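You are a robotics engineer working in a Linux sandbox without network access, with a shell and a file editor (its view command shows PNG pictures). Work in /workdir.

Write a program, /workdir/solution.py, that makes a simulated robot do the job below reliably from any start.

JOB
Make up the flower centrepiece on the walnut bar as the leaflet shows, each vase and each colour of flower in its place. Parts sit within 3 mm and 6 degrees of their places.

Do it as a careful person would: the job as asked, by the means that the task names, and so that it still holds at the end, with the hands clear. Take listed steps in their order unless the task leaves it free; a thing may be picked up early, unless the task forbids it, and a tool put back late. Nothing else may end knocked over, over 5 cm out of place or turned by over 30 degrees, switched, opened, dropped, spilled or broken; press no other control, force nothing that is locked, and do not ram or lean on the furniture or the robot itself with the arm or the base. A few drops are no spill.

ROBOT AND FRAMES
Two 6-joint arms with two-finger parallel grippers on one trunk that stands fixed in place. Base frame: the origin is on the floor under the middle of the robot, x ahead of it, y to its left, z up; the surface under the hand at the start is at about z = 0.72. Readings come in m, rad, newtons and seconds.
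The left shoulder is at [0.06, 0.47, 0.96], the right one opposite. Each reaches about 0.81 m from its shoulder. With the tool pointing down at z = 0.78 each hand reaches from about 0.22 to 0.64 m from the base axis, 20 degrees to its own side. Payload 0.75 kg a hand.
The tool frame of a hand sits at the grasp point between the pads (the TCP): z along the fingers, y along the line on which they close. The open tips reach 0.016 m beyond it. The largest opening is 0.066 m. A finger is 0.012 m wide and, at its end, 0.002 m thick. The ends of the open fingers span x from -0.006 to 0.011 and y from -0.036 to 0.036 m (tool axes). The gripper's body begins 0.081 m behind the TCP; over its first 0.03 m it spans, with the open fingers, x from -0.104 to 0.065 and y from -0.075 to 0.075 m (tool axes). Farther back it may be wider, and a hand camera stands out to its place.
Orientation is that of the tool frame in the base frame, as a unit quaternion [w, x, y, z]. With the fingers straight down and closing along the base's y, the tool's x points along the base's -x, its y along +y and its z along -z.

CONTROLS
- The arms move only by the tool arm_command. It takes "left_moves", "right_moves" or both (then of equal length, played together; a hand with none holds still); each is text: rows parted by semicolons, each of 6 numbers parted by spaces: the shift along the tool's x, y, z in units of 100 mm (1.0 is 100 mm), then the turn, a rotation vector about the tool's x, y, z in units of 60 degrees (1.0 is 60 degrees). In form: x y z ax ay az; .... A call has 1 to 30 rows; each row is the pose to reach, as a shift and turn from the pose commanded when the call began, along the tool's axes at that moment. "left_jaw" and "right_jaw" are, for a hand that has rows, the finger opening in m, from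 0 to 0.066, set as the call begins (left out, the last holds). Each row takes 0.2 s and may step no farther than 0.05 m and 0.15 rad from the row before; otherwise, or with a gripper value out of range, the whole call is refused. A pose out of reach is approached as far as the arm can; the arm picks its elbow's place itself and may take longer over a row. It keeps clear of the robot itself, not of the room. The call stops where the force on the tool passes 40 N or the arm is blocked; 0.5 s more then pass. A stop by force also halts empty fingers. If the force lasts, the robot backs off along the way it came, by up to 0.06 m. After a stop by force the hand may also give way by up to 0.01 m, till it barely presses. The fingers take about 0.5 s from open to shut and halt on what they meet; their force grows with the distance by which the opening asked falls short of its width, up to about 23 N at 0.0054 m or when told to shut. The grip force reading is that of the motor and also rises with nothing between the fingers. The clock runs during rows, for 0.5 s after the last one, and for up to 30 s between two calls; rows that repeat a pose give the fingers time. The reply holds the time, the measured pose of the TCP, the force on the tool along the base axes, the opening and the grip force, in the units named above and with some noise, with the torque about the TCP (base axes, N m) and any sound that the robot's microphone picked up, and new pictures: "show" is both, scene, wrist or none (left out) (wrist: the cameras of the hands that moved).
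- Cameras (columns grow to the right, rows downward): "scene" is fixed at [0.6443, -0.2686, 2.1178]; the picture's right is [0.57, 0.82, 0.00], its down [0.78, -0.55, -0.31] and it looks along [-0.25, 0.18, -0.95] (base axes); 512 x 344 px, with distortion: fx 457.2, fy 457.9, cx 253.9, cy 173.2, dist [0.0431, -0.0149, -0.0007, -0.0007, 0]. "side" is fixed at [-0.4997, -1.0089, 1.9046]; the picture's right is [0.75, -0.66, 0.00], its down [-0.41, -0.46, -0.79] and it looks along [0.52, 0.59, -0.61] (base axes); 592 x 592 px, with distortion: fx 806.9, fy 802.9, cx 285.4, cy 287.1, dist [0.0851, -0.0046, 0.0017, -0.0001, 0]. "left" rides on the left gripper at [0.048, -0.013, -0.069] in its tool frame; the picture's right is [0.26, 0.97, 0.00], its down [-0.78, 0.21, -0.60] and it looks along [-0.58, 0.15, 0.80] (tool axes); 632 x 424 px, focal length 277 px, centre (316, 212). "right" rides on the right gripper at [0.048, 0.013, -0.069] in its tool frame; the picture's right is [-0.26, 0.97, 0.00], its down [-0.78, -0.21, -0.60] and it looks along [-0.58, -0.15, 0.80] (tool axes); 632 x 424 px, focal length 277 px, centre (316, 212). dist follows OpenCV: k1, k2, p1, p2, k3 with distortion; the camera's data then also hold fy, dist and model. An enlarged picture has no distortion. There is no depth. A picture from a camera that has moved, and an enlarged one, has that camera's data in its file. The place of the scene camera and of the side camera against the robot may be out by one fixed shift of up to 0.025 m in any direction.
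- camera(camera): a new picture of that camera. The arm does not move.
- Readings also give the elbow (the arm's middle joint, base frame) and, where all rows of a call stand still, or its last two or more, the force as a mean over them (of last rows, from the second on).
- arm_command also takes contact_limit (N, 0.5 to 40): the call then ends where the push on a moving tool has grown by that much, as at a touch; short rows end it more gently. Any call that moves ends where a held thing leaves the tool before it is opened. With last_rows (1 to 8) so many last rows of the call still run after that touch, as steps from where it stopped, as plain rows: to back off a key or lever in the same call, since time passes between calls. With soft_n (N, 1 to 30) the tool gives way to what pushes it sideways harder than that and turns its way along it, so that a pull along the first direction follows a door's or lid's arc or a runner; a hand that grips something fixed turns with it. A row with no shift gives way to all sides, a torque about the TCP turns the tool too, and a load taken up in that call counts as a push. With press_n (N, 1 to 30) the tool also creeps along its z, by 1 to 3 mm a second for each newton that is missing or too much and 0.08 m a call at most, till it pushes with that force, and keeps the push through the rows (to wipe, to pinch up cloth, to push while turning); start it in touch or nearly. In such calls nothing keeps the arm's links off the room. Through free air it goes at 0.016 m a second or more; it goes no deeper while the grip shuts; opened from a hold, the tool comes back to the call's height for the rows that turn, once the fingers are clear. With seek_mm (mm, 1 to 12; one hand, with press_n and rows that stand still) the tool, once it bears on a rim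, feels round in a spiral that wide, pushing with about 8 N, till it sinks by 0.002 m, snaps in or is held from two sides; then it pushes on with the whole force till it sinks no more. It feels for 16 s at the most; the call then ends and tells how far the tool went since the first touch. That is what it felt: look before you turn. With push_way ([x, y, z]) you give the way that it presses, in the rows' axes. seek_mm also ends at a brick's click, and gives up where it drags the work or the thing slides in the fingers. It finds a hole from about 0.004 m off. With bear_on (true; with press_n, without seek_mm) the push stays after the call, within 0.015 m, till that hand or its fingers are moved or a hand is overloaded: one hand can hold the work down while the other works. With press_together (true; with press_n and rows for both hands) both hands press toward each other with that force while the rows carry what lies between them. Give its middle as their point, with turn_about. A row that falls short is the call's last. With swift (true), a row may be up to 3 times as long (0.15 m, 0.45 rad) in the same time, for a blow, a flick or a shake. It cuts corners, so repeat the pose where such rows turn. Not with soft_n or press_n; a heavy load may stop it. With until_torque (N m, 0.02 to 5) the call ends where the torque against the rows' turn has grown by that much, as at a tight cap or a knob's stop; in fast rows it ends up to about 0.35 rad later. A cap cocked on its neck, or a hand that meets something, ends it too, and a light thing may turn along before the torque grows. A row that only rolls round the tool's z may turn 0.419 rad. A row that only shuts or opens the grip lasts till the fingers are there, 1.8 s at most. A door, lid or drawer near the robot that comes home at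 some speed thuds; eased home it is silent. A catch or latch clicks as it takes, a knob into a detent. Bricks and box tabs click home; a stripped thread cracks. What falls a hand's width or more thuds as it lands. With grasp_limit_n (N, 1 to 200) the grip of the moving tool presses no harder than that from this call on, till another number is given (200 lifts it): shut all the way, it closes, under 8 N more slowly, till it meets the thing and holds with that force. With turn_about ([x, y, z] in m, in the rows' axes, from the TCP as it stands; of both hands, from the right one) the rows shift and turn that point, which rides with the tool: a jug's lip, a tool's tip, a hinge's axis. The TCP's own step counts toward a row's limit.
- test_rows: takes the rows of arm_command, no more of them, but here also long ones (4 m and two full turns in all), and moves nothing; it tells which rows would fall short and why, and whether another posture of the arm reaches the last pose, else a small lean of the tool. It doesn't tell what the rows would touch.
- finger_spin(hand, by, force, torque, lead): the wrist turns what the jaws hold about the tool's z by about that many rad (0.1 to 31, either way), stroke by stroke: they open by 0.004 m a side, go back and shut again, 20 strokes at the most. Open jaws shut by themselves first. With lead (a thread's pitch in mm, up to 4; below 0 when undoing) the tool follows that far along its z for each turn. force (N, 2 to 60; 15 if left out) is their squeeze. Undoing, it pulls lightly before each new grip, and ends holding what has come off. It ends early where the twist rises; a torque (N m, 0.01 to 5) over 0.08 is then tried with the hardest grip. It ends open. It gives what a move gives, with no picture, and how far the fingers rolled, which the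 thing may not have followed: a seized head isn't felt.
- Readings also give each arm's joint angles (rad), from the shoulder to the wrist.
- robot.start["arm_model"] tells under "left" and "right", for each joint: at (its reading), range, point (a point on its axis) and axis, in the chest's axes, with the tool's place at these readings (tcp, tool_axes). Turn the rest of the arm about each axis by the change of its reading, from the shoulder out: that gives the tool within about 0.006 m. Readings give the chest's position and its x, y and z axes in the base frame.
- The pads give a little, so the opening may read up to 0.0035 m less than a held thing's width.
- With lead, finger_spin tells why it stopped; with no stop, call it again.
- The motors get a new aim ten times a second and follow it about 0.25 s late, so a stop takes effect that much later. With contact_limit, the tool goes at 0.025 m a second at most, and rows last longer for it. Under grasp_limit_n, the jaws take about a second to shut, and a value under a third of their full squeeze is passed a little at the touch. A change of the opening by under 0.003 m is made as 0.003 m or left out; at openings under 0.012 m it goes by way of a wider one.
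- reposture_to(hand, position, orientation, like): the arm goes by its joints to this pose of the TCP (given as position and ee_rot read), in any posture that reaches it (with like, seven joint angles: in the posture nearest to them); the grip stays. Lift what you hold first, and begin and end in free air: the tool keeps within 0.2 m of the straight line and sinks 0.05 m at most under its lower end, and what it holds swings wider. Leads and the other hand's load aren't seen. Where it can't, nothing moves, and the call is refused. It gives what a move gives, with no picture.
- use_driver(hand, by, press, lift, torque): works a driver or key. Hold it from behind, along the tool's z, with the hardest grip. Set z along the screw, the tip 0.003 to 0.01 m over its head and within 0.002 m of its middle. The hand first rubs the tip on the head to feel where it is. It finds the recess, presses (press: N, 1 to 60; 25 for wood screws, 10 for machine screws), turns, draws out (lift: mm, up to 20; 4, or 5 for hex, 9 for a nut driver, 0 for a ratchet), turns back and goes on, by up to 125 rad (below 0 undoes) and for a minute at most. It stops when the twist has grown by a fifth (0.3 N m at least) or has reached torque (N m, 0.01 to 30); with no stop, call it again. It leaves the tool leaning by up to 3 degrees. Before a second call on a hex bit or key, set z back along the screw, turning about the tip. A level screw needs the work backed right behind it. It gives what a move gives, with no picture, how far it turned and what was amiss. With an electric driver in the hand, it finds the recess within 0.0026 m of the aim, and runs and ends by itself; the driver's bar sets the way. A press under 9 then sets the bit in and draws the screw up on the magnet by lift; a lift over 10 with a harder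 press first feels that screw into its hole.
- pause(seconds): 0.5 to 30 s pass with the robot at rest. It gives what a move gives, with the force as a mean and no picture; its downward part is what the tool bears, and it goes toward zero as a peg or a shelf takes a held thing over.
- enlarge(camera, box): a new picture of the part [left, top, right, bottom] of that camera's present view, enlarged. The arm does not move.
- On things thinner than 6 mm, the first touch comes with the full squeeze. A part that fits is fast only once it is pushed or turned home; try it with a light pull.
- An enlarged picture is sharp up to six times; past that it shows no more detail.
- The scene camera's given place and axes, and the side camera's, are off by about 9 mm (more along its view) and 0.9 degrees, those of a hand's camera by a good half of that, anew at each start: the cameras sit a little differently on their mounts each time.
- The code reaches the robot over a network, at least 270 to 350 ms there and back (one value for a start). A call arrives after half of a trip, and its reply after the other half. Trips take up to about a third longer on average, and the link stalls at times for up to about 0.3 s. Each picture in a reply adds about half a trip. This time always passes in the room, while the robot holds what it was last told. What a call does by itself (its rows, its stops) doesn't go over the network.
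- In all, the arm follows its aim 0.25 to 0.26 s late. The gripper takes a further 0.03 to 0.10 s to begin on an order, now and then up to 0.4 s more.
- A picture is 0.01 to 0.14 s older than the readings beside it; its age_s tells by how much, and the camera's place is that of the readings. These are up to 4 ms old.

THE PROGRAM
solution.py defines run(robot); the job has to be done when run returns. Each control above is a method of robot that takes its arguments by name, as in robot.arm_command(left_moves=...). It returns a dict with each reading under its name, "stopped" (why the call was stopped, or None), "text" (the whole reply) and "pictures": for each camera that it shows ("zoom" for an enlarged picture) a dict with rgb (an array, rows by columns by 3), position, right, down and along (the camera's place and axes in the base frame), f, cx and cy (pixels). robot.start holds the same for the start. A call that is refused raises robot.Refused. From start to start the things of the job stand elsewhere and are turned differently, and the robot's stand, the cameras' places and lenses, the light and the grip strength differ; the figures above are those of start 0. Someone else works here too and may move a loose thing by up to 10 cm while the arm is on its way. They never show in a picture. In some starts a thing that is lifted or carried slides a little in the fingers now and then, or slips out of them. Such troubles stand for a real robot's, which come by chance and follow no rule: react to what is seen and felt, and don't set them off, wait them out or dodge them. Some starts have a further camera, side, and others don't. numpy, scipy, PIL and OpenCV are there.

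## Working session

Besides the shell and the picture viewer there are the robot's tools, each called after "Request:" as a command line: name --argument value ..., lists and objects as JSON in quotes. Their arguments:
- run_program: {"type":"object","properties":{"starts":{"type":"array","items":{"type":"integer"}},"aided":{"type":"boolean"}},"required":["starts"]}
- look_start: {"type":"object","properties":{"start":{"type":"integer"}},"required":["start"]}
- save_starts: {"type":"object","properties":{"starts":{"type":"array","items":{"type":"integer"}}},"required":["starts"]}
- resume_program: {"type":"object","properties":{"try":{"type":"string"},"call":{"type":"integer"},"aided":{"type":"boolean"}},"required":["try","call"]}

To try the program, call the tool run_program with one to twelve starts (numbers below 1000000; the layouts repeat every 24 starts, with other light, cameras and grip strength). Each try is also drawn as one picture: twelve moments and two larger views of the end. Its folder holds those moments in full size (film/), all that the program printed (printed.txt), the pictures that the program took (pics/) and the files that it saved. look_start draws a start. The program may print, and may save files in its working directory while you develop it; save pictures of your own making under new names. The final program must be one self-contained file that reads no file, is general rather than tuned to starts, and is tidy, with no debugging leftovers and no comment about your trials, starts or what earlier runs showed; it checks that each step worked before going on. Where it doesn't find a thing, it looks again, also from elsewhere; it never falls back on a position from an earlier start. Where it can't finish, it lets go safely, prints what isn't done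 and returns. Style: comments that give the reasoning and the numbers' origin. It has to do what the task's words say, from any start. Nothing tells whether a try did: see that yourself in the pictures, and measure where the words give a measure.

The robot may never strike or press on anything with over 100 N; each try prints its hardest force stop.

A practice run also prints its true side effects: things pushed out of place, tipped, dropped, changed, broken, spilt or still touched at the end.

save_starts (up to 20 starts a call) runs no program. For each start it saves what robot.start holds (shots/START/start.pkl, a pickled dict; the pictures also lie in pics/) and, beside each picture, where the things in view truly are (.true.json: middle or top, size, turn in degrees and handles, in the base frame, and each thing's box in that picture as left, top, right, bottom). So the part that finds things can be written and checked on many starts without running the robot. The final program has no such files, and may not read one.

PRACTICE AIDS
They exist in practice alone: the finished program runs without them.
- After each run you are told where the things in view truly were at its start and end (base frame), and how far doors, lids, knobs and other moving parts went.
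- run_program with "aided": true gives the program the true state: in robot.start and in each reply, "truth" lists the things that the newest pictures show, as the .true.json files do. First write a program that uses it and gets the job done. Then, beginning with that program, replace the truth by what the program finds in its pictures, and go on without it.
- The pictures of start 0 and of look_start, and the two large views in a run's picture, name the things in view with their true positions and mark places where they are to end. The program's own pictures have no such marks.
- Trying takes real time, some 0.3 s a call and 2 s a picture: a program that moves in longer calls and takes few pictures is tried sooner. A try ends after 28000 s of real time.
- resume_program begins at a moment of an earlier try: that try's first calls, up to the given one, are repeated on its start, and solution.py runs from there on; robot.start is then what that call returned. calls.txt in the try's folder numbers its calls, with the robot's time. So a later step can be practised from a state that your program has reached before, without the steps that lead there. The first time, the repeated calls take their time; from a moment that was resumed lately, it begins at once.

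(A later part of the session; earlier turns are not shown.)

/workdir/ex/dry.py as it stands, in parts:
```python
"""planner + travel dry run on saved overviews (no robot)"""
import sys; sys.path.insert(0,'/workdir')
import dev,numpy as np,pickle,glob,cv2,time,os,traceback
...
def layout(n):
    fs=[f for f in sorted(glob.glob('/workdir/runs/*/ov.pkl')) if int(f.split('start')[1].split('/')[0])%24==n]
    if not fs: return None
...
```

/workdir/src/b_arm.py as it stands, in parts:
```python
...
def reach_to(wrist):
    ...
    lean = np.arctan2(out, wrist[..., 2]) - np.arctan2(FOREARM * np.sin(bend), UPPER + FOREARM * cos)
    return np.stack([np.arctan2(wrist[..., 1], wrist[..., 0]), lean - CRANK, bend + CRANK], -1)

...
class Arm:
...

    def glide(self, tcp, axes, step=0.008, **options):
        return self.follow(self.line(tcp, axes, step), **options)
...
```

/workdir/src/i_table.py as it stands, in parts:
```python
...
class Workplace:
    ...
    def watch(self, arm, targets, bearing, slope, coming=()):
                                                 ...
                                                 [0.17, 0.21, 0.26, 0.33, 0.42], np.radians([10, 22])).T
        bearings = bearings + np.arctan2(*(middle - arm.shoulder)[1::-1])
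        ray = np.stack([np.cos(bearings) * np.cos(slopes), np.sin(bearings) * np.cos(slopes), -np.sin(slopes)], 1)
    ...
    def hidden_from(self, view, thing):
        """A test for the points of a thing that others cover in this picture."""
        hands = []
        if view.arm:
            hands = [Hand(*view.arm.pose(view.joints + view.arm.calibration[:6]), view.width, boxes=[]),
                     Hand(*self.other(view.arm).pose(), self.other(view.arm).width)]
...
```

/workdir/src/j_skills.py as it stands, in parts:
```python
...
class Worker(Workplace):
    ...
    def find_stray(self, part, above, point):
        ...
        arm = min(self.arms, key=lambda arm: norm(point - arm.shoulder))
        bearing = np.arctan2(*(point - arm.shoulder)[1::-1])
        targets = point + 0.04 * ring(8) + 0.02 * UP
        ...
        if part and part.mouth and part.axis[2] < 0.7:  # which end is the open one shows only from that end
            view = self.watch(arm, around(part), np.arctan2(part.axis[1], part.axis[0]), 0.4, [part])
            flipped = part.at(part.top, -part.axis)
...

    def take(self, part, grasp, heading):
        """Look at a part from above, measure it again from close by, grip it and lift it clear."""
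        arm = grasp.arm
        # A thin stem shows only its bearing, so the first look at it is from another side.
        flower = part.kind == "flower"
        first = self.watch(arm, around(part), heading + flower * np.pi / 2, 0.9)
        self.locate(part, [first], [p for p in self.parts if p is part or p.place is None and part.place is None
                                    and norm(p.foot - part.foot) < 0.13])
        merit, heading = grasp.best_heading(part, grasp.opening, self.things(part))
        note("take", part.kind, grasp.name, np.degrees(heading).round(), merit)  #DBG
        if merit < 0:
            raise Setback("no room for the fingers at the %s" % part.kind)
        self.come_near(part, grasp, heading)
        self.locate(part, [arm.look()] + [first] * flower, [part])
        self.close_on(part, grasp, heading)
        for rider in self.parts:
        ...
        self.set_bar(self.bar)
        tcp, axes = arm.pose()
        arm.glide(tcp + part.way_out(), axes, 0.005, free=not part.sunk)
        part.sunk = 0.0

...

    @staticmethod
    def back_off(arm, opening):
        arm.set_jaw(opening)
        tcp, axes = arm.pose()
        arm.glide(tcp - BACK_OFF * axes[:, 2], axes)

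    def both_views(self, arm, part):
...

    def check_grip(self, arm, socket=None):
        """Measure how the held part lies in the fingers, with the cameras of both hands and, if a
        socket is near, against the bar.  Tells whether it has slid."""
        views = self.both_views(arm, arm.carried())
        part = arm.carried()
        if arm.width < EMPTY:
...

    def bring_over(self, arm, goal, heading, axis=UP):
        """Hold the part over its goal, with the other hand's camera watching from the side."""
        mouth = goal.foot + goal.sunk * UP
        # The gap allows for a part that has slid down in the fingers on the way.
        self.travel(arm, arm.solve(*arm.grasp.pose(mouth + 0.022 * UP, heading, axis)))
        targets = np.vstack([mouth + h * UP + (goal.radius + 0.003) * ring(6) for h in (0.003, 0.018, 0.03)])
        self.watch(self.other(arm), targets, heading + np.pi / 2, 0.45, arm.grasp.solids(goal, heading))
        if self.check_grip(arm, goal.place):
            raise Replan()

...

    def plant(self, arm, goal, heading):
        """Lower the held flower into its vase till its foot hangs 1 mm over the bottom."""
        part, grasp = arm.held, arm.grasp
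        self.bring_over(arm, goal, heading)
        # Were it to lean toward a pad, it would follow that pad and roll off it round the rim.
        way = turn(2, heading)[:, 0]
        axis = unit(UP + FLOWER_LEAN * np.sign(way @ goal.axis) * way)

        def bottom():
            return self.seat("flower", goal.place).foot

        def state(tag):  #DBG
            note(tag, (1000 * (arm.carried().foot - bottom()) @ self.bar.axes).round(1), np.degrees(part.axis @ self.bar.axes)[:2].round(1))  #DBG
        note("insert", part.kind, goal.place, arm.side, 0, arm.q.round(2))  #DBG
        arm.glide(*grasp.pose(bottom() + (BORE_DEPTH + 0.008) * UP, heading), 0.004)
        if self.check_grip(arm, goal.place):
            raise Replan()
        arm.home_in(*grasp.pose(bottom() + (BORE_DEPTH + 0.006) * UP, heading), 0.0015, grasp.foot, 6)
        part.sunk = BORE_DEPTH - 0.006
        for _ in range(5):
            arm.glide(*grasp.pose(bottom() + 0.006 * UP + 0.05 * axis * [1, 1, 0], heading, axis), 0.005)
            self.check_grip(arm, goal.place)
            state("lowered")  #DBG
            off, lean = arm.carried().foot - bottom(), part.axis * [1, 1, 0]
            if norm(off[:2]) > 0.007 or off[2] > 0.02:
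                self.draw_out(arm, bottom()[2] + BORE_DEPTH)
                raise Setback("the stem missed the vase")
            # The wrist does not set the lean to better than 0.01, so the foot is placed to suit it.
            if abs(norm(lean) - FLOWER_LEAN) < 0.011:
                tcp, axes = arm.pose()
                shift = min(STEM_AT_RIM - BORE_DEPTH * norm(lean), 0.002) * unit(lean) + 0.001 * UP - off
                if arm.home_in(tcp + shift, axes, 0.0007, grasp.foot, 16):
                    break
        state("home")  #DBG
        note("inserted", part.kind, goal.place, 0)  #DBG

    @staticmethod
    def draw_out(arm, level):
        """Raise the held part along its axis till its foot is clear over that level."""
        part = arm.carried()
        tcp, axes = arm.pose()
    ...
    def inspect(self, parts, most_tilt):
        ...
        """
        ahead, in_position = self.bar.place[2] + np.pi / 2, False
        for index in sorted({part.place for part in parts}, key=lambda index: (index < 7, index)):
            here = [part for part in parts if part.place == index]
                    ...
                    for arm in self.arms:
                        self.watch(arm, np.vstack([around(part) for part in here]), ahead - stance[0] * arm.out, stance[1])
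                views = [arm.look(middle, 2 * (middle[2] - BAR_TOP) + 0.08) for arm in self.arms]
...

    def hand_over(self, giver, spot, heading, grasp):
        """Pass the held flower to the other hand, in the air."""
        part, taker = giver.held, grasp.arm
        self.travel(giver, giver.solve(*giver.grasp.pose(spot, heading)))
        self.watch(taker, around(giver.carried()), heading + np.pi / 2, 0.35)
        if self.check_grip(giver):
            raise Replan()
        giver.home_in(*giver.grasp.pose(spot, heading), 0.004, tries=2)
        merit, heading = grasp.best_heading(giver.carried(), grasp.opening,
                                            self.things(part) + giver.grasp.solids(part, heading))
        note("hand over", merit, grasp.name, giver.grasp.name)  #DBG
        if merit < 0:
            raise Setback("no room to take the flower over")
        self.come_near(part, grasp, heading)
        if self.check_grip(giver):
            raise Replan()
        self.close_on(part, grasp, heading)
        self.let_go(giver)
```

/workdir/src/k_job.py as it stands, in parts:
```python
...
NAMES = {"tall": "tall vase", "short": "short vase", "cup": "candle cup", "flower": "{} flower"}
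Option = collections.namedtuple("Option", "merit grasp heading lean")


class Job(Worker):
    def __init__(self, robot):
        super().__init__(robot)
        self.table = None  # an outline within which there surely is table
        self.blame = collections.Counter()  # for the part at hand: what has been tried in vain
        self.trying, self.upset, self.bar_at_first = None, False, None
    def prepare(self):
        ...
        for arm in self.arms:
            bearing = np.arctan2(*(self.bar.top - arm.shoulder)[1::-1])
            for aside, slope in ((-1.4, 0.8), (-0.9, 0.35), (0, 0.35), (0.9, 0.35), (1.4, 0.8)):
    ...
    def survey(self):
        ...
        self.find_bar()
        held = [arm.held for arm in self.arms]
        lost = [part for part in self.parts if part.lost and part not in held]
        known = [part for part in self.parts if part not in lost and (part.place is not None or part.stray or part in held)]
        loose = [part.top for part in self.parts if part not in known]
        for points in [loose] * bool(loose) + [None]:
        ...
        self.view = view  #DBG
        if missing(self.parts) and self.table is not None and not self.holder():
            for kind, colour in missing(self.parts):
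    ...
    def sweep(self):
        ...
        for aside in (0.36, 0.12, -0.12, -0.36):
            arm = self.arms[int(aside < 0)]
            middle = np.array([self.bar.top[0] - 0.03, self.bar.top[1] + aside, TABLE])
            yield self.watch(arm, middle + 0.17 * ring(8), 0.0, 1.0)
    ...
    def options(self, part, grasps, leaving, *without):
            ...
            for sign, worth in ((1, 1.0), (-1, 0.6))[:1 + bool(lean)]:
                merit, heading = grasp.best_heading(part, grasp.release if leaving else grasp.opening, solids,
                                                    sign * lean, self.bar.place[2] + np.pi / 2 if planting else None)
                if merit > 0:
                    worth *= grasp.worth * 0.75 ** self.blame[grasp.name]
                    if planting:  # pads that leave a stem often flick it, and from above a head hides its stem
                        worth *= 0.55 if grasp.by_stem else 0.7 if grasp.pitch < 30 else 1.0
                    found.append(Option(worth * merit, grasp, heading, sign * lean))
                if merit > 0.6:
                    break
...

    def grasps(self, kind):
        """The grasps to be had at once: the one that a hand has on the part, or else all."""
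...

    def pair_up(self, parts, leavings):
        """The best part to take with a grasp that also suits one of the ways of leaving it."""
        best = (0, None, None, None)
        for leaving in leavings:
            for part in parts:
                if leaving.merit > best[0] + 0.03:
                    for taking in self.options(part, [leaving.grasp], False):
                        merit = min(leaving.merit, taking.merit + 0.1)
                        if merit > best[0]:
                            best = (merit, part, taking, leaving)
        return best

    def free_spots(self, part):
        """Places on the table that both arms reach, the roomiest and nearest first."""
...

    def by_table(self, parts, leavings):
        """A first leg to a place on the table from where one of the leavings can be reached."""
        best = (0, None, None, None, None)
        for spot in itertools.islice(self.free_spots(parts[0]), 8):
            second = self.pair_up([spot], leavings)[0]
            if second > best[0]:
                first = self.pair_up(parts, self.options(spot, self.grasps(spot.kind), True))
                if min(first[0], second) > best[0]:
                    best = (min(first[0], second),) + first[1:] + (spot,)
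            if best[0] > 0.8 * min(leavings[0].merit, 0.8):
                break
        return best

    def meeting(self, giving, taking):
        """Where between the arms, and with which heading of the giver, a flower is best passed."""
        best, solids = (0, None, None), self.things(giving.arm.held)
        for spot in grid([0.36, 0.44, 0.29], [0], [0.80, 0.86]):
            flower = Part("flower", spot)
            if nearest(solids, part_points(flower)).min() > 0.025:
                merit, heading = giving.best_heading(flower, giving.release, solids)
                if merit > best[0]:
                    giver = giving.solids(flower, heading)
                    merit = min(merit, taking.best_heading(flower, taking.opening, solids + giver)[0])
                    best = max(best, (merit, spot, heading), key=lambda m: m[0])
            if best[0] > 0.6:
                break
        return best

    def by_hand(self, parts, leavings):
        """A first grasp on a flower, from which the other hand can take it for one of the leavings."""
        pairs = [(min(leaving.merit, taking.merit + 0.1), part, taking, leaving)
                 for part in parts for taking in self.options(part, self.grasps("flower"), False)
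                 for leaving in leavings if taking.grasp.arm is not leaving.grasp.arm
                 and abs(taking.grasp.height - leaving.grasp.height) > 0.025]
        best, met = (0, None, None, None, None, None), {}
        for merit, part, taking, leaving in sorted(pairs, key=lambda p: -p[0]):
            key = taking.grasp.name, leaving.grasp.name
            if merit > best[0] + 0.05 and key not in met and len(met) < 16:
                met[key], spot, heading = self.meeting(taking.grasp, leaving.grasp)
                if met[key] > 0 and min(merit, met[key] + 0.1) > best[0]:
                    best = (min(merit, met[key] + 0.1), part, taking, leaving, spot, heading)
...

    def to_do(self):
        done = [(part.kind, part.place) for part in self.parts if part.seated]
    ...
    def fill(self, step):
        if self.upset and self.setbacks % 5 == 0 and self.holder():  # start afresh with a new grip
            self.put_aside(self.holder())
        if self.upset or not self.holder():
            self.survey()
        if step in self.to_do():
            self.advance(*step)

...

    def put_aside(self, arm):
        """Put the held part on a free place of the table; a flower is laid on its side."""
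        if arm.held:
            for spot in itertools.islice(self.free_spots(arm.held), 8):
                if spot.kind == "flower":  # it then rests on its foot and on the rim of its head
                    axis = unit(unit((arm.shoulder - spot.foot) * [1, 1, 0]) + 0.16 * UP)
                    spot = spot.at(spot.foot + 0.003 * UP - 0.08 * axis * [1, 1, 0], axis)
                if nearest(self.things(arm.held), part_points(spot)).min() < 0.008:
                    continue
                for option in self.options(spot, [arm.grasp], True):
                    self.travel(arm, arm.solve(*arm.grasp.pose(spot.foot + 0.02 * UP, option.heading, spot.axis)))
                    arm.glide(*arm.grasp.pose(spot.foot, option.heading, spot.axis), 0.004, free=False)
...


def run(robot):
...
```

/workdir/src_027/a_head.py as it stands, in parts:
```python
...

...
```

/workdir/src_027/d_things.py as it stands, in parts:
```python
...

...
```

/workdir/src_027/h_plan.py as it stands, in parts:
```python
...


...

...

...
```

```bash
cd /workdir; python3 - <<'E'
import sys; sys.path.insert(0,'/workdir')
from dev import sub
P='src/h_plan.py'
sub(P,'''[(0.126, 0.040, 0.004, (0, 20, 35, 50)), (0.126, 0.040, 0.009, (62, 72, 80))]}
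''','''[(0.126, 0.040, 0.004, (20, 35, 50)), (0.126, 0.040, 0.009, (62, 72, 80))]}
# A fallen part may also be taken in any other way that leaves its top free for the other hand.
# Below zero the hand is rolled over; at 180 it comes at the foot.
ANY_PITCH = (50, 70, 90, 110, 130, 155, 180, -50, -70, -90, -110, -130)
FIRST_GRIPS = {"tall": [(0.025, 0.026, 0.008), (0.050, 0.026, 0.008)], "short": [(0.012, 0.026, 0.008), (0.030, 0.026, 0.008)],
               "cup": [(0.008, 0.046, 0.009)], "tealight": [(0.004, 0.038, 0.010)],
               "flower": [(0.025, 0.004, 0.011), (0.055, 0.004, 0.010), (0.088, 0.004, 0.008), (0.126, 0.040, 0.007)]}
HEADINGS = np.radians(np.arange(-180, 180, 4))
''')
sub(P,'''lowest corners end level with the cup's rim.  A flower is held by its stem or by its head.
''','''lowest corners end level with the cup's rim.  A flower is held by its stem or by its head, but
# not from straight above, where the head hides the stem from the camera.
''')
sub(P,'''        self.worth = 1 - 0.0017 * pitch - 20 * (beyond - 0.004)''','''        self.worth = 1 - 0.0017 * abs(pitch) - 20 * (beyond - 0.004)''')
sub(P,'''    def best_heading(self, part, width, solids, lean=0.0, facing=None):
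        """The heading for taking or leaving the part where it is, and its merit (below 0: no way).

''','''    def room(self, part):
        """How well the arm reaches the part with its best heading, whatever may be in the way."""
        return self.arm.room(self.arm.solve(*self.pose(part.foot, HEADINGS, part.axis))).max()

    def merits(self, part, width, solids, lean=0.0, facing=None):
        """The merit of each heading for taking or leaving the part where it is; below 0 for no way.

''')
sub(P,'''        arm, headings = self.arm, np.radians(np.arange(-180, 180, 4))
        tcp, axes = self.pose(part.foot, headings, part.axis)''','''        arm = self.arm
        tcp, axes = self.pose(part.foot, HEADINGS, part.axis)''')
sub(P,'self.pose(part.foot + shift, headings, leaning)','self.pose(part.foot + shift, HEADINGS, leaning)')
sub(P,'''np.sin(headings - facing) ** 2
        merit = np.where(merit > 0, merit * ease, -1)
        return merit.max(), headings[merit.argmax()]


def grasps_for(arm, kind):
    return [Grasp(arm, kind, *where, pitch) for *where, pitches in GRASPS[kind] for pitch in pitches]
''','''np.sin(HEADINGS - facing) ** 2
        return np.where(merit > 0, merit * ease, -1)


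def best_heading(merits):
    return merits.max(), HEADINGS[merits.argmax()]


def grasps_for(arms, kind, fallen=False):
    ways = GRASPS[kind] + [(*grip, ANY_PITCH) for grip in FIRST_GRIPS[kind] if fallen]
    return [Grasp(arm, kind, *grip, pitch) for arm in arms for *grip, pitches in ways for pitch in pitches]
''')
sub('src/a_head.py','''def grid(*axes):''','''def bearing_of(v):
    return np.arctan2(v[..., 1], v[..., 0])


def grid(*axes):''')
sub('src/f_calib.py','np.arctan2(*(bar.top - tcp).T[1::-1])','bearing_of(bar.top - tcp)')
sub('src/i_table.py','np.arctan2(*(middle - arm.shoulder)[1::-1])','bearing_of(middle - arm.shoulder)')
sub('src/j_skills.py','np.arctan2(*(point - arm.shoulder)[1::-1])','bearing_of(point - arm.shoulder)')
sub('src/j_skills.py','np.arctan2(part.axis[1], part.axis[0])','bearing_of(part.axis)')
sub('src/k_job.py','np.arctan2(*(self.bar.top - arm.shoulder)[1::-1])','bearing_of(self.bar.top - arm.shoulder)')
sub('src/b_arm.py','np.arctan2(wrist[..., 1], wrist[..., 0])','bearing_of(wrist)')
sub('src/b_arm.py','''    def glide(self''','''    def way_back(self, distance):
        """Postures from here on that draw the fingers back along their axis, as far as the arm can."""
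        tcp, axes = self.pose()
        path = self.solve(tcp - np.outer(np.linspace(0, distance, 9)[1:], axes[:, 2]), np.broadcast_to(axes, (8, 3, 3)))
        path = np.vstack([self.q, path])
        able = (self.room(path[1:]) > -0.2) & (abs(np.diff(path, axis=0)).max(1) < 0.7)
        return path[:1 + np.cumprod(able).sum()]

    def glide(self''')
T='src/i_table.py'
sub(T,'''        hands = []
        if view.arm:
''','''        hands = [solid for arm in self.arms for solid in arm_solids(arm)]
        if view.arm:
''')
K='src/j_skills.py'
sub(K,'''    def take(self, part, grasp, heading):
        """Look at a part from above, measure it again from close by, grip it and lift it clear."""
        arm = grasp.arm
        # A thin stem shows only its bearing, so the first look at it is from another side.
        flower = part.kind == "flower"
        first = self.watch(arm, around(part), heading + flower * np.pi / 2, 0.9)
        self.locate(part, [first], [p for p in self.parts if p is part or p.place is None and part.place is None
                                    and norm(p.foot - part.foot) < 0.13])
        merit, heading = grasp.best_heading(part, grasp.opening, self.things(part))
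        note("take", part.kind, grasp.name, np.degrees(heading).round(), merit)  #DBG
        if merit < 0:
            raise Setback("no room for the fingers at the %s" % part.kind)
        self.come_near(part, grasp, heading)
        self.locate(part, [arm.look()] + [first] * flower, [part])
''','''    def take(self, part, grasp, heading):
        """Look at a part from above, measure it again from close by, grip it and lift it clear."""
        arm = grasp.arm
        # One picture tells little of a thin stem or a fallen part, so the first is from another side.
        twice = part.kind == "flower" or part.stray
        first = self.watch(arm, around(part), heading + twice * np.pi / 2, 0.9)
        self.locate(part, [first], [p for p in self.parts if p is part or p.place is None and part.place is None
                                    and not p.stray and not part.stray and norm(p.foot - part.foot) < 0.13])
        merit, heading = best_heading(grasp.merits(part, grasp.opening, self.things(part)))
        note("take", part.kind, grasp.name, np.degrees(heading).round(), merit)  #DBG
        if merit < 0:
            raise Setback("no room for the fingers at the %s" % part.kind)
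        self.come_near(part, grasp, heading)
        self.locate(part, [arm.look()] + [first] * twice, [part])
''')
sub(K,'''        arm.set_jaw(opening)
        tcp, axes = arm.pose()
        arm.glide(tcp - BACK_OFF * axes[:, 2], axes)
''','''        arm.set_jaw(opening)
        arm.follow(arm.way_back(BACK_OFF))
''')
sub(K,'''    def bring_over(self, arm, goal, heading, axis=UP):
        """Hold the part over its goal, with the other hand's camera watching from the side."""
        mouth = goal.foot + goal.sunk * UP
        # The gap allows for a part that has slid down in the fingers on the way.
        self.travel(arm, arm.solve(*arm.grasp.pose(mouth + 0.022 * UP, heading, axis)))
        targets = np.vstack([mouth + h * UP + (goal.radius + 0.003) * ring(6) for h in (0.003, 0.018, 0.03)])
        self.watch(self.other(arm), targets, heading + np.pi / 2, 0.45, arm.grasp.solids(goal, heading))
        if self.check_grip(arm, goal.place):
''','''    def stand_by(self, grasp, goal, heading):
        """Bring the other hand's camera to where it sees from the side what this grasp does at the goal."""
        targets = [goal.foot + (goal.sunk + h) * UP + (goal.radius + 0.003) * ring(6) for h in (0.003, 0.018, 0.03)]
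        self.watch(self.other(grasp.arm), np.vstack(targets), heading + np.pi / 2, 0.45, grasp.solids(goal, heading))

    def bring_over(self, arm, goal, heading, axis=UP):
        """Hold the part over its goal, with a gap in case it has slid down in the fingers on the way."""
        self.travel(arm, arm.solve(*arm.grasp.pose(goal.foot + (goal.sunk + 0.022) * UP, heading, axis)))
        self.stand_by(arm.grasp, goal, heading)
        if self.check_grip(arm, goal.place):
''')
sub(K,'''        tcp, axes = arm.pose()
        path = np.array([arm.q] + arm.line(tcp - BACK_OFF * axes[:, 2], axes, 0.02))
        least''','''        path = arm.way_back(BACK_OFF)[::2]
        least''')
s=open('/workdir/'+K).read(); a=s.index('    def plant(self'); b=s.index('    @staticmethod\n    def draw_out')
s=s[:a]+'''    def plant(self, arm, goal, heading):
        """Put the held flower's stem into its vase."""
        self.bring_over(arm, goal, heading)
        note("insert", "flower", goal.place, arm.side, 0, arm.q.round(2))  #DBG
        arm.glide(*arm.grasp.pose(self.seat("flower", goal.place).foot + (BORE_DEPTH + 0.008) * UP, heading), 0.004)
        if self.check_grip(arm, goal.place):
            raise Replan()
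        mouth = self.seat("flower", goal.place).foot + BORE_DEPTH * UP
        arm.home_in(*arm.grasp.pose(mouth + 0.006 * UP, heading), 0.0015, arm.grasp.foot, 6)
        self.poise(arm, goal, heading)

    def reseat(self, part, grasp, heading):
        """Take hold of a flower that leans too much, and poise it anew without drawing it out."""
        goal = self.seat("flower", part.place)
        note("NB reseat", part.place, grasp.name, np.degrees(heading).round())  #DBG
        self.come_near(part, grasp, heading)
        self.stand_by(grasp, goal, heading)
        if not self.judge(part, self.both_views(grasp.arm, goal), 0):
            self.locate(part, [grasp.arm.look()], [part])
        self.close_on(part, grasp, heading)
        part.place = None
        self.poise(grasp.arm, goal, heading)

    def poise(self, arm, goal, heading):
        """Hold the flower in its vase as it is to be let go, its foot 1 mm over the bottom."""
        part, grasp = arm.held, arm.grasp
        # Were it to lean toward a pad, it would follow that pad and roll off it round the rim.
        way = turn(2, heading)[:, 0]
        axis = unit(UP + FLOWER_LEAN * np.sign(way @ goal.axis) * way)

        def bottom():
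            return self.seat("flower", goal.place).foot

        def state(tag):  #DBG
            note(tag, (1000 * (arm.carried().foot - bottom()) @ self.bar.axes).round(1), np.degrees(part.axis @ self.bar.axes)[:2].round(1))  #DBG
        part.sunk = BORE_DEPTH - 0.006
        for left in range(4, -1, -1):
            arm.glide(*grasp.pose(bottom() + 0.006 * UP + 0.05 * axis * [1, 1, 0], heading, axis), 0.005)
            self.check_grip(arm, goal.place)
            state("lowered")  #DBG
            off, lean = arm.carried().foot - bottom(), part.axis * [1, 1, 0]
            if norm(off[:2]) > 0.007 or off[2] > 0.02:
                self.draw_out(arm, bottom()[2] + BORE_DEPTH)
                raise Setback("the stem missed the vase")
            # The wrist does not set the lean to better than 0.01, so the foot is placed to suit it.
            if abs(norm(lean) - FLOWER_LEAN) < 0.011 or not left:
                tcp, axes = arm.pose()
                shift = min(STEM_AT_RIM - BORE_DEPTH * norm(lean), 0.002) * unit(lean) + 0.001 * UP - off
                if arm.home_in(tcp + shift, axes, 0.0007, grasp.foot, 16):
                    break
        state("home")  #DBG
        note("inserted", part.kind, goal.place, 0)  #DBG

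'''+s[b:]
a=s.index('    def hand_over(self')
s=s[:a]+'''    def hand_over(self, giver, spot, heading, grasp):
        """Pass the held part to the other hand, in the air, where it lies as spot does."""
        part, taker = giver.held, grasp.arm
        pose = giver.grasp.pose(spot.foot, heading, spot.axis)
        self.travel(giver, giver.solve(*pose))
        self.watch(taker, around(giver.carried()), bearing_of(pose[1][:, 1]), 0.35)
        if self.check_grip(giver):
            raise Replan()
        giver.home_in(*giver.grasp.pose(spot.foot, heading, spot.axis), 0.004, tries=2)
        solids = self.things(part) + giver.grasp.solids(part, heading)
        merit, heading = best_heading(grasp.merits(part, grasp.opening, solids))
        note("hand over", merit, grasp.name, giver.grasp.name, spot.axis.round(1))  #DBG
        if merit < 0:
            raise Setback("no room to take the %s over" % part.kind)
        side_view = taker.look()
        self.come_near(part, grasp, heading)
        if self.check_grip(giver, more=[side_view]):
            raise Replan()
        self.close_on(part, grasp, heading)
        self.let_go(giver)
'''
open('/workdir/'+K,'w').write(s)
sub(K,'''    def check_grip(self, arm, socket=None):
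        """Measure how the held part lies in the fingers, with the cameras of both hands and, if a
        socket is near, against the bar.  Tells whether it has slid."""
        views = self.both_views(arm, arm.carried())
''','''    def check_grip(self, arm, socket=None, more=()):
        """Measure how the held part lies in the fingers, in new pictures of both hands and any more
        and, if a socket is near, against the bar.  Tells whether it has slid."""
        views = self.both_views(arm, arm.carried()) + list(more)
''')
J='src/k_job.py'
sub(J,'''                merit, heading = grasp.best_heading(part, grasp.release if leaving else grasp.opening, solids,
                                                    sign * lean, self.bar.place[2] + np.pi / 2 if planting else None)
                if merit > 0:
                    worth *= grasp.worth * 0.75 ** self.blame[grasp.name]
                    if planting:  # pads that leave a stem often flick it, and from above a head hides its stem
                        worth *= 0.55 if grasp.by_stem else 0.7 if grasp.pitch < 30 else 1.0
                    found.append(Option(worth * merit, grasp, heading, sign * lean))
''','''                merit, heading = best_heading(grasp.merits(part, grasp.release if leaving else grasp.opening, solids,
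                                                           sign * lean, self.bar.ahead if planting else None))
                if merit > 0:
                    found.append(Option(worth * self.worth(grasp, planting) * merit, grasp, heading, sign * lean))
''')
sub('src/d_things.py','''        self.top = np.array([x, y, BAR_TOP])
''','''        self.top = np.array([x, y, BAR_TOP])
        self.ahead = yaw + np.pi / 2  # the bearing from its front to its back
''')
sub(K,'''        ahead, in_position = self.bar.place[2] + np.pi / 2, False
''','''        in_position = False
''')
sub(K,'ahead - stance[0] * arm.out','self.bar.ahead - stance[0] * arm.out')
s=open('/workdir/'+J).read()
a=s.index('    def grasps(self, kind):'); b=s.index('    def pair_up(')
s=s[:a]+'''    def worth(self, grasp, planting):
        """Less for a grasp that has failed, and for pads that are to leave a stem, as they often flick it."""
        return grasp.worth * 0.75 ** self.blame[grasp.name] * (0.55 if planting and grasp.by_stem else 1.0)

    def grasps(self, part):
        """The grasps to be had at once: the one that a hand has on the part, or else all."""
        holder = self.holder()
        return [holder.grasp] if holder else grasps_for(self.arms, part.kind, part.stray)

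    def in_place(self, part):
        """The best way of taking a flower in its vase that also suits leaving it there."""
        solids, best = self.things(part), Option(0.0, None, None, 0.0)
        leaning, upright = copy.copy(part), self.seat("flower", part.place)
        leaning.sunk = upright.sunk = 0.0
        for grasp in self.grasps(part):
            merit, heading = best_heading(np.minimum(grasp.merits(leaning, grasp.opening, solids) * 1.5,
                                                     grasp.merits(upright, grasp.release, solids, 0.0, self.bar.ahead)))
            best = max(best, Option(merit * self.worth(grasp, True), grasp, heading, 0.0), key=lambda o: o.merit)
        return best

'''+s[b:]
a=s.index('    def by_table('); b=s.index('    def to_do(')
s=s[:a]+'''    def by_table(self, parts, leavings):
        """A first leg to a place on the table from where one of the leavings can be reached."""
        best = Plan()
        for spot in itertools.islice(self.free_spots(parts[0]), 8):
            second = self.pair_up([spot], leavings).merit
            if second > best.merit:
                first = self.pair_up(parts, self.options(spot, self.grasps(parts[0]), True))
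                best = best_of(best, first._replace(merit=min(first.merit, second), spot=spot))
            if best.merit > 0.8 * min(leavings[0].merit, 0.8):
                break
        return best

    def meeting(self, part, giving, taking):
        """Where between the arms, which way round and with which heading of the giver a part is best
        passed.  Upright and low is best, if both arms can."""
        solids, spots = self.things(giving.arm.held), []
        for middle, axis in itertools.product(grid([0.36, 0.44, 0.29], [0], [0.865, 0.925]), grid(*[[-1, 0, 1]] * 3)):
            spot = part.at(middle - part.height / 2 * unit(axis), unit(axis))
            spot.sunk = 0.0
            room = min(giving.room(spot), taking.room(spot), 0.3) if axis.any() else 0
            if room > 0 and nearest(solids, part_points(spot)).min() > 0.025:
                spots.append((room + 0.1 * spot.axis[2] - 0.3 * middle[2], spot))
        best = (0, None, None)
        for _, spot in sorted(spots, key=lambda s: -s[0])[:10]:
            merit, heading = best_heading(giving.merits(spot, giving.release, solids))
            if merit > best[0]:
                merit = min(merit, taking.merits(spot, taking.opening, solids + giving.solids(spot, heading)).max())
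                best = max(best, (merit, spot, heading), key=lambda m: m[0])
            if best[0] > 0.6:
                break
        return best

    def by_hand(self, parts, leavings):
        """A first grasp on a part, from which the other hand can take it for one of the leavings."""
        plans = [Plan(min(leaving.merit, taking.merit + 0.1), part, taking, leaving)
                 for part in parts for taking in self.options(part, self.grasps(part), False)
                 for leaving in leavings if taking.grasp.arm is not leaving.grasp.arm
                 and abs(taking.grasp.height - leaving.grasp.height) > min(0.025, 0.4 * part.height)]
        best, met = Plan(), set()
        for plan in sorted(plans, key=lambda plan: -plan.merit - 0.2 * plan.taking.merit):
            key = plan.taking.grasp.name, plan.leaving.grasp.name
            if plan.merit > best.merit + 0.05 and key not in met and len(met) < 16:
                met.add(key)
                merit, spot, heading = self.meeting(plan.part, plan.taking.grasp, plan.leaving.grasp)
                if merit > 0:
                    best = best_of(best, plan._replace(merit=min(plan.merit, merit + 0.1), spot=spot, heading=heading))
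        return best

    def plan_for(self, parts, goal):
        """Straight to the goal, or else with a change of grip on the table or in the air."""
        holder, kind = self.holder(), goal.kind
        usual = grasps_for(self.arms, kind)
        leavings = self.options(goal, usual, True, *[part for part in parts if part.place is not None])
        if not leavings:
            return Plan()
        direct = self.pair_up(parts, self.options(goal, [holder.grasp], True) if holder else leavings)
        relay = Plan()
        if direct.merit < 0.6 * leavings[0].merit and kind != "flower":
            relay = self.by_table(parts, leavings)
        if max(direct.merit, relay.merit) < (0.6 if kind == "flower" else 0.3) * leavings[0].merit:
            relay = best_of(relay, self.by_hand(parts, leavings))
        if direct.merit == relay.merit == 0 and self.blame["relay"] < 4:  # a handier grip, to go on from there
            relay = self.by_hand(parts, [Option(grasp.worth, grasp, None, 0.0) for grasp in usual
                                         if grasp.by_stem or kind != "flower"])
        note("=== plan", kind, parts[0].colour, goal.place, "held" if holder else "free", leavings[0].merit, "direct", direct.merit, "relay", relay.merit)  #DBG
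        return direct if direct.merit >= 0.7 ** (1 + self.blame["relay"]) * relay.merit else relay

    def advance(self, kind, colour, index):
        """One move toward filling that socket: take a part, pass it on, or put it in."""
        snap("advance", self, kind, colour, index)  #DBG
        goal, holder = self.seat(kind, index), self.holder()
        alike = [part for part in self.parts if (part.kind, part.colour) == (kind, colour)]
        askew = [part for part in alike if part.place == index]
        parts = [holder.held] if holder else askew or [part for part in alike if part.place is None]
        if not parts:
            raise Setback("no %s is to be seen" % kind)
        if askew and kind == "flower":
            option = self.in_place(askew[0])
            note("=== in place", option.merit)  #DBG
            if option.merit > 0.05:
                self.trying = option.grasp.name
                self.reseat(askew[0], option.grasp, option.heading)
                return self.hand_off(option.grasp.arm, goal)
        plan = self.plan_for(parts, goal)
        if plan.merit == 0:
            if holder:
                self.put_aside(holder)
            raise Setback("no way to bring a %s to socket %d" % (kind, index + 1))
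        self.trying = plan.taking.grasp.name
        if not holder:
            self.take(plan.part, plan.taking.grasp, plan.taking.heading)
        elif plan.spot is None:
            if kind == "flower":
                self.plant(holder, goal, plan.leaving.heading)
            else:
                self.insert(holder, goal, plan.leaving.heading, plan.leaving.lean)
            self.hand_off(holder, goal)
        else:
            if plan.heading is None:
                self.stand_down(holder, plan.spot, plan.leaving.heading)
            else:
                self.hand_over(holder, plan.spot, plan.heading, plan.leaving.grasp)
            self.blame["relay"] += 1

    def hand_off(self, arm, goal):
        """Let go of a part at its place, and see whether it sits right."""
        part = arm.held
        part.place, part.sunk = goal.place, goal.sunk
        self.let_go(arm)
        self.set_bar(self.bar)
        # A flower that keeps leaning is left so for now; the review comes back to it.
        most_tilt = FRESH_TILT + 0.1 * self.blame["askew"] ** 2
        if not self.judge(part, self.both_views(arm, goal), most_tilt):
            self.inspect([part], most_tilt)
        self.blame["askew"] += 1
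        if part.lost or not part.seated and part.kind != "flower":
            raise Setback("the %s does not sit right" % part.kind)

'''+s[b:]
a=s.index('    def pair_up('); b=s.index('    def free_spots(')
s=s[:a]+'''    def pair_up(self, parts, leavings):
        """The best part to take with a grasp that also suits one of the ways of leaving it."""
        best = Plan()
        for leaving, part in itertools.product(leavings, parts):
            if leaving.merit > best.merit + 0.03:
                for taking in self.options(part, [leaving.grasp], False):
                    best = best_of(best, Plan(min(leaving.merit, taking.merit + 0.1), part, taking, leaving))
        return best

'''+s[b:]
a=s.index('    def put_aside('); b=s.index('def run(robot)')
s=s[:a]+'''    def put_aside(self, arm):
        """Set the held part down on a free place of the table, as nearly standing or lying as the
        hand can hold it there."""
        if not arm.held:
            return
        part, grasp, solids = arm.held, arm.grasp, self.things(arm.held)
        load = part_points(part.at(grasp.foot, grasp.axis))
        headings, pitches = grid(HEADINGS[::5], np.radians(np.arange(-60, 76, 5))).T
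        axes = tool_axes(headings, pitches)
        rise = axes[:, 2] @ grasp.axis
        # A lying flower rests on its foot and on the rim of its head.
        unrest = abs(rise - 0.16) if part.kind == "flower" else np.minimum(abs(rise) + 0.1, np.arccos(rise.clip(-1, 1)))
        ways = []
        for spot in itertools.islice(self.free_spots(part), 10):
            tcp = spot.foot - axes @ load.mean(0)
            tcp[:, 2] = TABLE + 0.002 - (axes[:, 2] @ load.T).min(1)
            q = arm.solve(tcp, axes)
            for i in np.flatnonzero(arm.room(q) > 0.05):
                ways.append((unrest[i] + 0.03 * abs(q[i] - arm.q).max(), tcp[i], axes[i]))
        for _, tcp, axes in sorted(ways, key=lambda way: way[0]):
            q = arm.solve(tcp + np.outer([0, 0.02], UP), np.array([axes, axes]))
            if min(clearance(arm, q, grasp.release, solids).min(), nearest(solids, tcp + load @ axes.T).min() - 0.006) > 0:
                note("NB put aside", part.kind, tcp.round(3), (axes @ grasp.axis).round(2))  #DBG
                self.travel(arm, q[1])
                arm.glide(tcp, axes, 0.004, free=False)
                break
        arm.carried().lost = True
        self.let_go(arm)


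'''+s[b:]
open('/workdir/'+J,'w').write(s)
sub(J,'''Option = collections.namedtuple("Option", "merit grasp heading lean")
''','''Option = collections.namedtuple("Option", "merit grasp heading lean")
# With a spot, the part is first stood down there or, with the giver's heading too, handed over there.
Plan = collections.namedtuple("Plan", "merit part taking leaving spot heading", defaults=[0.0] + [None] * 5)


def best_of(*plans):
    return max(plans, key=lambda plan: plan.merit)
''')
sub(J,'''            best = max(best, Option(merit * self.worth(grasp, True), grasp, heading, 0.0), key=lambda o: o.merit)''','''            best = best_of(best, Option(merit * self.worth(grasp, True), grasp, heading, 0.0))''')
sub(J,'''        if self.upset and self.setbacks % 5 == 0 and self.holder():  # start afresh with a new grip
            self.put_aside(self.holder())
        if self.upset or not self.holder():
            self.survey()
        if step in self.to_do():
''','''        if self.upset and self.setbacks % 6 == 0 and self.holder():  # start afresh with a new grip
            self.put_aside(self.holder())
        leaning = any(part.place == step[2] and part.kind == "flower" for part in self.parts)
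        if self.holder():
            if self.upset:
                self.park(self.other(self.holder()))
                self.find_bar()
        elif self.upset or not leaning:
            self.survey()
        if step in self.to_do():
''')
sub(J,'''        held = [arm.held for arm in self.arms]
        lost = [part for part in self.parts if part.lost and part not in held]
        known = [part for part in self.parts if part not in lost and (part.place is not None or part.stray or part in held)]
''','''        lost = [part for part in self.parts if part.lost]
        known = [part for part in self.parts if not part.lost and (part.place is not None or part.stray)]
''')
sub(J,'''        if missing(self.parts) and self.table is not None and not self.holder():''','''        if missing(self.parts) and self.table is not None:''')
E
cat ex/dry.py; cat ex/t11.py
```

```text
"""planner + travel dry run on saved overviews (no robot)"""
import sys; sys.path.insert(0,'/workdir')
import dev,numpy as np,pickle,glob,cv2,time,os,traceback
S=dev.code(); V=int(os.environ.get('V',0)); N=[]
def note(*a):
    N.append(a)
    if V: print(*[round(x,3) if isinstance(x,float) else x for x in a])
S.note=note
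class R: Refused=KeyError
def send(s,aims,jaw=None,**k):
    if jaw is not None: s.jaw=s.width=jaw
def follow(s,path,free=True,jaw=None):
    S.apart=min(S.apart,S.clearance(s,np.array(path),s.width,S.arm_solids(S.J.other(s)),floor=0).min())
    s.joints=path[-1]-s.calibration[:6]; S.rows+=len(path); send(s,0,jaw)
S.Arm.follow=follow; S.Arm.send=send; S.Arm.look=lambda *a:None; S.rows=0
S.Job.locate=lambda *a:None
def cg(s,arm,socket=None):
    p=arm.carried()
    if p.kind=='tealight' and p.sunk: p.foot=s.seat(p.kind,socket).foot; arm.hold(p)
S.Job.check_grip=cg
_close=S.Job.close_on
def close_on(s,part,grasp,heading):
    a=grasp.arm; a.set_jaw=lambda w,**k:setattr(a,'width',w or grasp.thickness); _close(s,part,grasp,heading); del a.set_jaw
S.Job.close_on=close_on
def judge(s,p,v,t):
    g=s.seat(p.kind,p.place); p.foot,p.axis,p.seated=g.foot,S.unit(S.UP+2*(g.axis-S.UP)),True; return True
S.Job.judge=judge
def layout(n):
    fs=[f for f in sorted(glob.glob('/workdir/runs/*/ov.pkl')) if int(f.split('start')[1].split('/')[0])%24==n]
    if not fs: return None
    d,b,cal,_=pickle.load(open(fs[-1],'rb')); v=S.View.__new__(S.View); v.__dict__=d; v.smooth=cv2.GaussianBlur(v.rgb.astype(np.float32),(0,0),.7)
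    r=R(); r.start=dev.log(fs[-1].split('/')[-2])[0][2]; J=S.J=S.Job(r); S.apart=1; S.Job.find_bar=lambda s:None
    for a,c in zip(J.arms,cal): a.calibration=c; a.joints=a.parked()-c[:6]; a.settle_at=lambda q:None
    J.camera.look=lambda *a:None; J.camera.calibrate=lambda b:None; J.camera.overview=lambda *a:v; J.find_bar=lambda:None
    S.spot_bar=lambda *a:S.Bar(*b); S.Calibration.from_above=S.Calibration.settle=lambda s:s.first_guess; S.Calibration.add=lambda s,*a:None; J.hidden_from=lambda *a:None
    J.prepare(); J.survey=lambda:J.park(*J.arms); return J
if __name__=='__main__':
  for n in map(int,sys.argv[1:]):
    S.rows=0; J=layout(n); t=time.time(); out=[]
    if J is None: continue
    S.MOST_SETBACKS=2; J.align=lambda *a:None; sj=S.Arm.set_jaw; S.Arm.set_jaw=lambda a,w:setattr(a,'width',w or .012); N.clear(); J.draw_bar_near(); S.Arm.set_jaw=sj; out+=[str(a) for a in N if a[0].startswith('NB')]
    while J.to_do():
        step=J.to_do()[0]; N.clear(); ok=True
        try: J.persist(lambda:J.fill(step),lambda:step not in J.to_do())
        except S.Setback: ok=False
        sb=['{%s}'%a[1] for a in N if a[0]=='SETBACK']
        if not ok:
            out.append('\n   %s%d FAIL %s'%(step[0][:2],step[2],sb[0]))
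            p=[a.held for a in J.arms if a.held] or [p for p in J.parts if (p.kind,p.colour,p.place)==(step[0],step[1],None)]
            for a in J.arms: a.held=None; a.joints=a.parked()-a.calibration[:6]
            if not p: break
            p=p[0]; p.place=step[2]; judge(J,p,0,0); J.set_bar(J.bar); continue
        pl=[a for a in N if a[0]=='=== plan']; ins=[a for a in N if a[0]=='insert'][-1]; worst=min(a[3] for a in N if a[0]=='way')
        g=J.arms[ins[3]=='right'].grasp.name
        out.append('%s%d:%s%s%d%s%s%s%s'%(step[0][:2],step[2],'>'*sum(a[0]=='stood' for a in N)+'h'*sum(a[0]=='hand over' for a in N),ins[3][0].upper(),10*pl[-1][7],'-'*bool(ins[4]<0),'s'*bool(step[0]=='flower' and g[1]<.1),'!'*bool(worst<-.003),''.join(sb)))
    N.clear(); J.park(*J.arms); J.review(5,("flower","tealight")); out.append(str([(a[1][0],round(a[2],2),a[3],a[4].round().tolist()) for a in N if a[0]=='watch'])+' apart %.3f'%S.apart)
    print(n,J.bar.place.round(2),'%ds %d rows'%(time.time()-t,S.rows),' '.join(out),flush=True)


def _truth(job, part):
    T = job.robot.camera(camera='scene').get('truth', [])
    key = {'tall': 'tall', 'short': 'short', 'flower': 'chrys', 'cup': 'cup', 'tealight': 'tea'}[part.kind]
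    T = [t for t in T if key in t['name']]
    if T:
        t = min(T, key=lambda t: norm(np.array(t['centre']) - part.middle))
        note('NB true', (1000 * (np.array(t['centre']) - part.middle)).round(), 'tilt', t['tilt'], np.degrees(angle_between(part.axis, UP)).round())


def _work(self):
    self.persist(self.prepare, lambda: True)
    dump(self)
    self.persist(self.draw_bar_near, lambda: True)
    rng = np.random.default_rng(int(abs(self.robot.start['left_position'][0]) * 1e4))
    kinds = [('short', None), ('flower', ['red', 'white', 'yellow'][rng.integers(3)]), ('tall', None), ('flower', ['red', 'white', 'yellow'][rng.integers(3)]), ('cup', None), ('tealight', None)]
    for kind, colour in kinds:
        try:
            P = [p for p in self.parts if (p.kind, p.colour) == (kind, colour) and not p.stray]
            O = [(o.merit, p, o) for p in P for o in self.options(p, self.grasps(kind), False)[:1]]
            if not O: continue
            _, part, o = max(O, key=lambda x: x[0]); arm = o.grasp.arm
            self.take(part, o.grasp, o.heading)
            for _ in range(300):
                spot = np.array([self.bar.top[0] + rng.uniform(-.16, .03), self.bar.top[1] + arm.out * rng.uniform(0, .3), TABLE + rng.uniform(.05, .08)])
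                axis = unit(UP + rng.normal(size=3) * .3 * [1, 1, 0])
                if spot[0] < .33 or nearest([p for p in self.parts if p is not part], spot * [1, 1, 0] + .74 * UP) < (.075 if part.height > .05 else .04): continue
                op = self.options(part.at(spot, axis), [arm.grasp], True)
                if op: break
            self.travel(arm, arm.solve(*arm.grasp.pose(spot, op[0].heading, axis)))
            arm.set_jaw(JAW_MAX); arm.set_jaw(0); note('NB dropped', kind, colour, spot.round(2)); self.recover()
            self.setbacks = 0; before = [p for p in self.parts if p.stray]
            self.survey()
            if missing(self.parts):
                self.setbacks = 2; self.survey(); self.setbacks = 0
            if missing(self.parts):
                note('NB NOT FOUND'); _truth(self, part); break
            for part in [p for p in self.parts if p.stray and p not in before]:
                _truth(self, part)
                O = self.options(part, self.grasps(kind), False)
                note('NB options', len(O), O and (O[0].grasp.name, round(O[0].merit, 2)))
                if O:
                    self.take(part, O[0].grasp, O[0].heading); arm = O[0].grasp.arm
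                    note('NB retaken', arm.width)
                    if kind == 'flower': self.put_aside(arm)
                    else:
                        for spot in itertools.islice(self.free_spots(part), 20):
                            op = self.options(spot, [arm.grasp], True)
                            if op: break
                        try: self.stand_down(arm, spot, op[0].heading)
                        except Replan: self.stand_down(arm, spot, op[0].heading)
                    self.survey(); note('NB after', missing(self.parts), sum(p.stray for p in self.parts))
        except Setback as e:
            note('SETBACK', e); self.recover()
            if self.holder(): self.put_aside(self.holder())
            self.survey()
Job.work = _work
```

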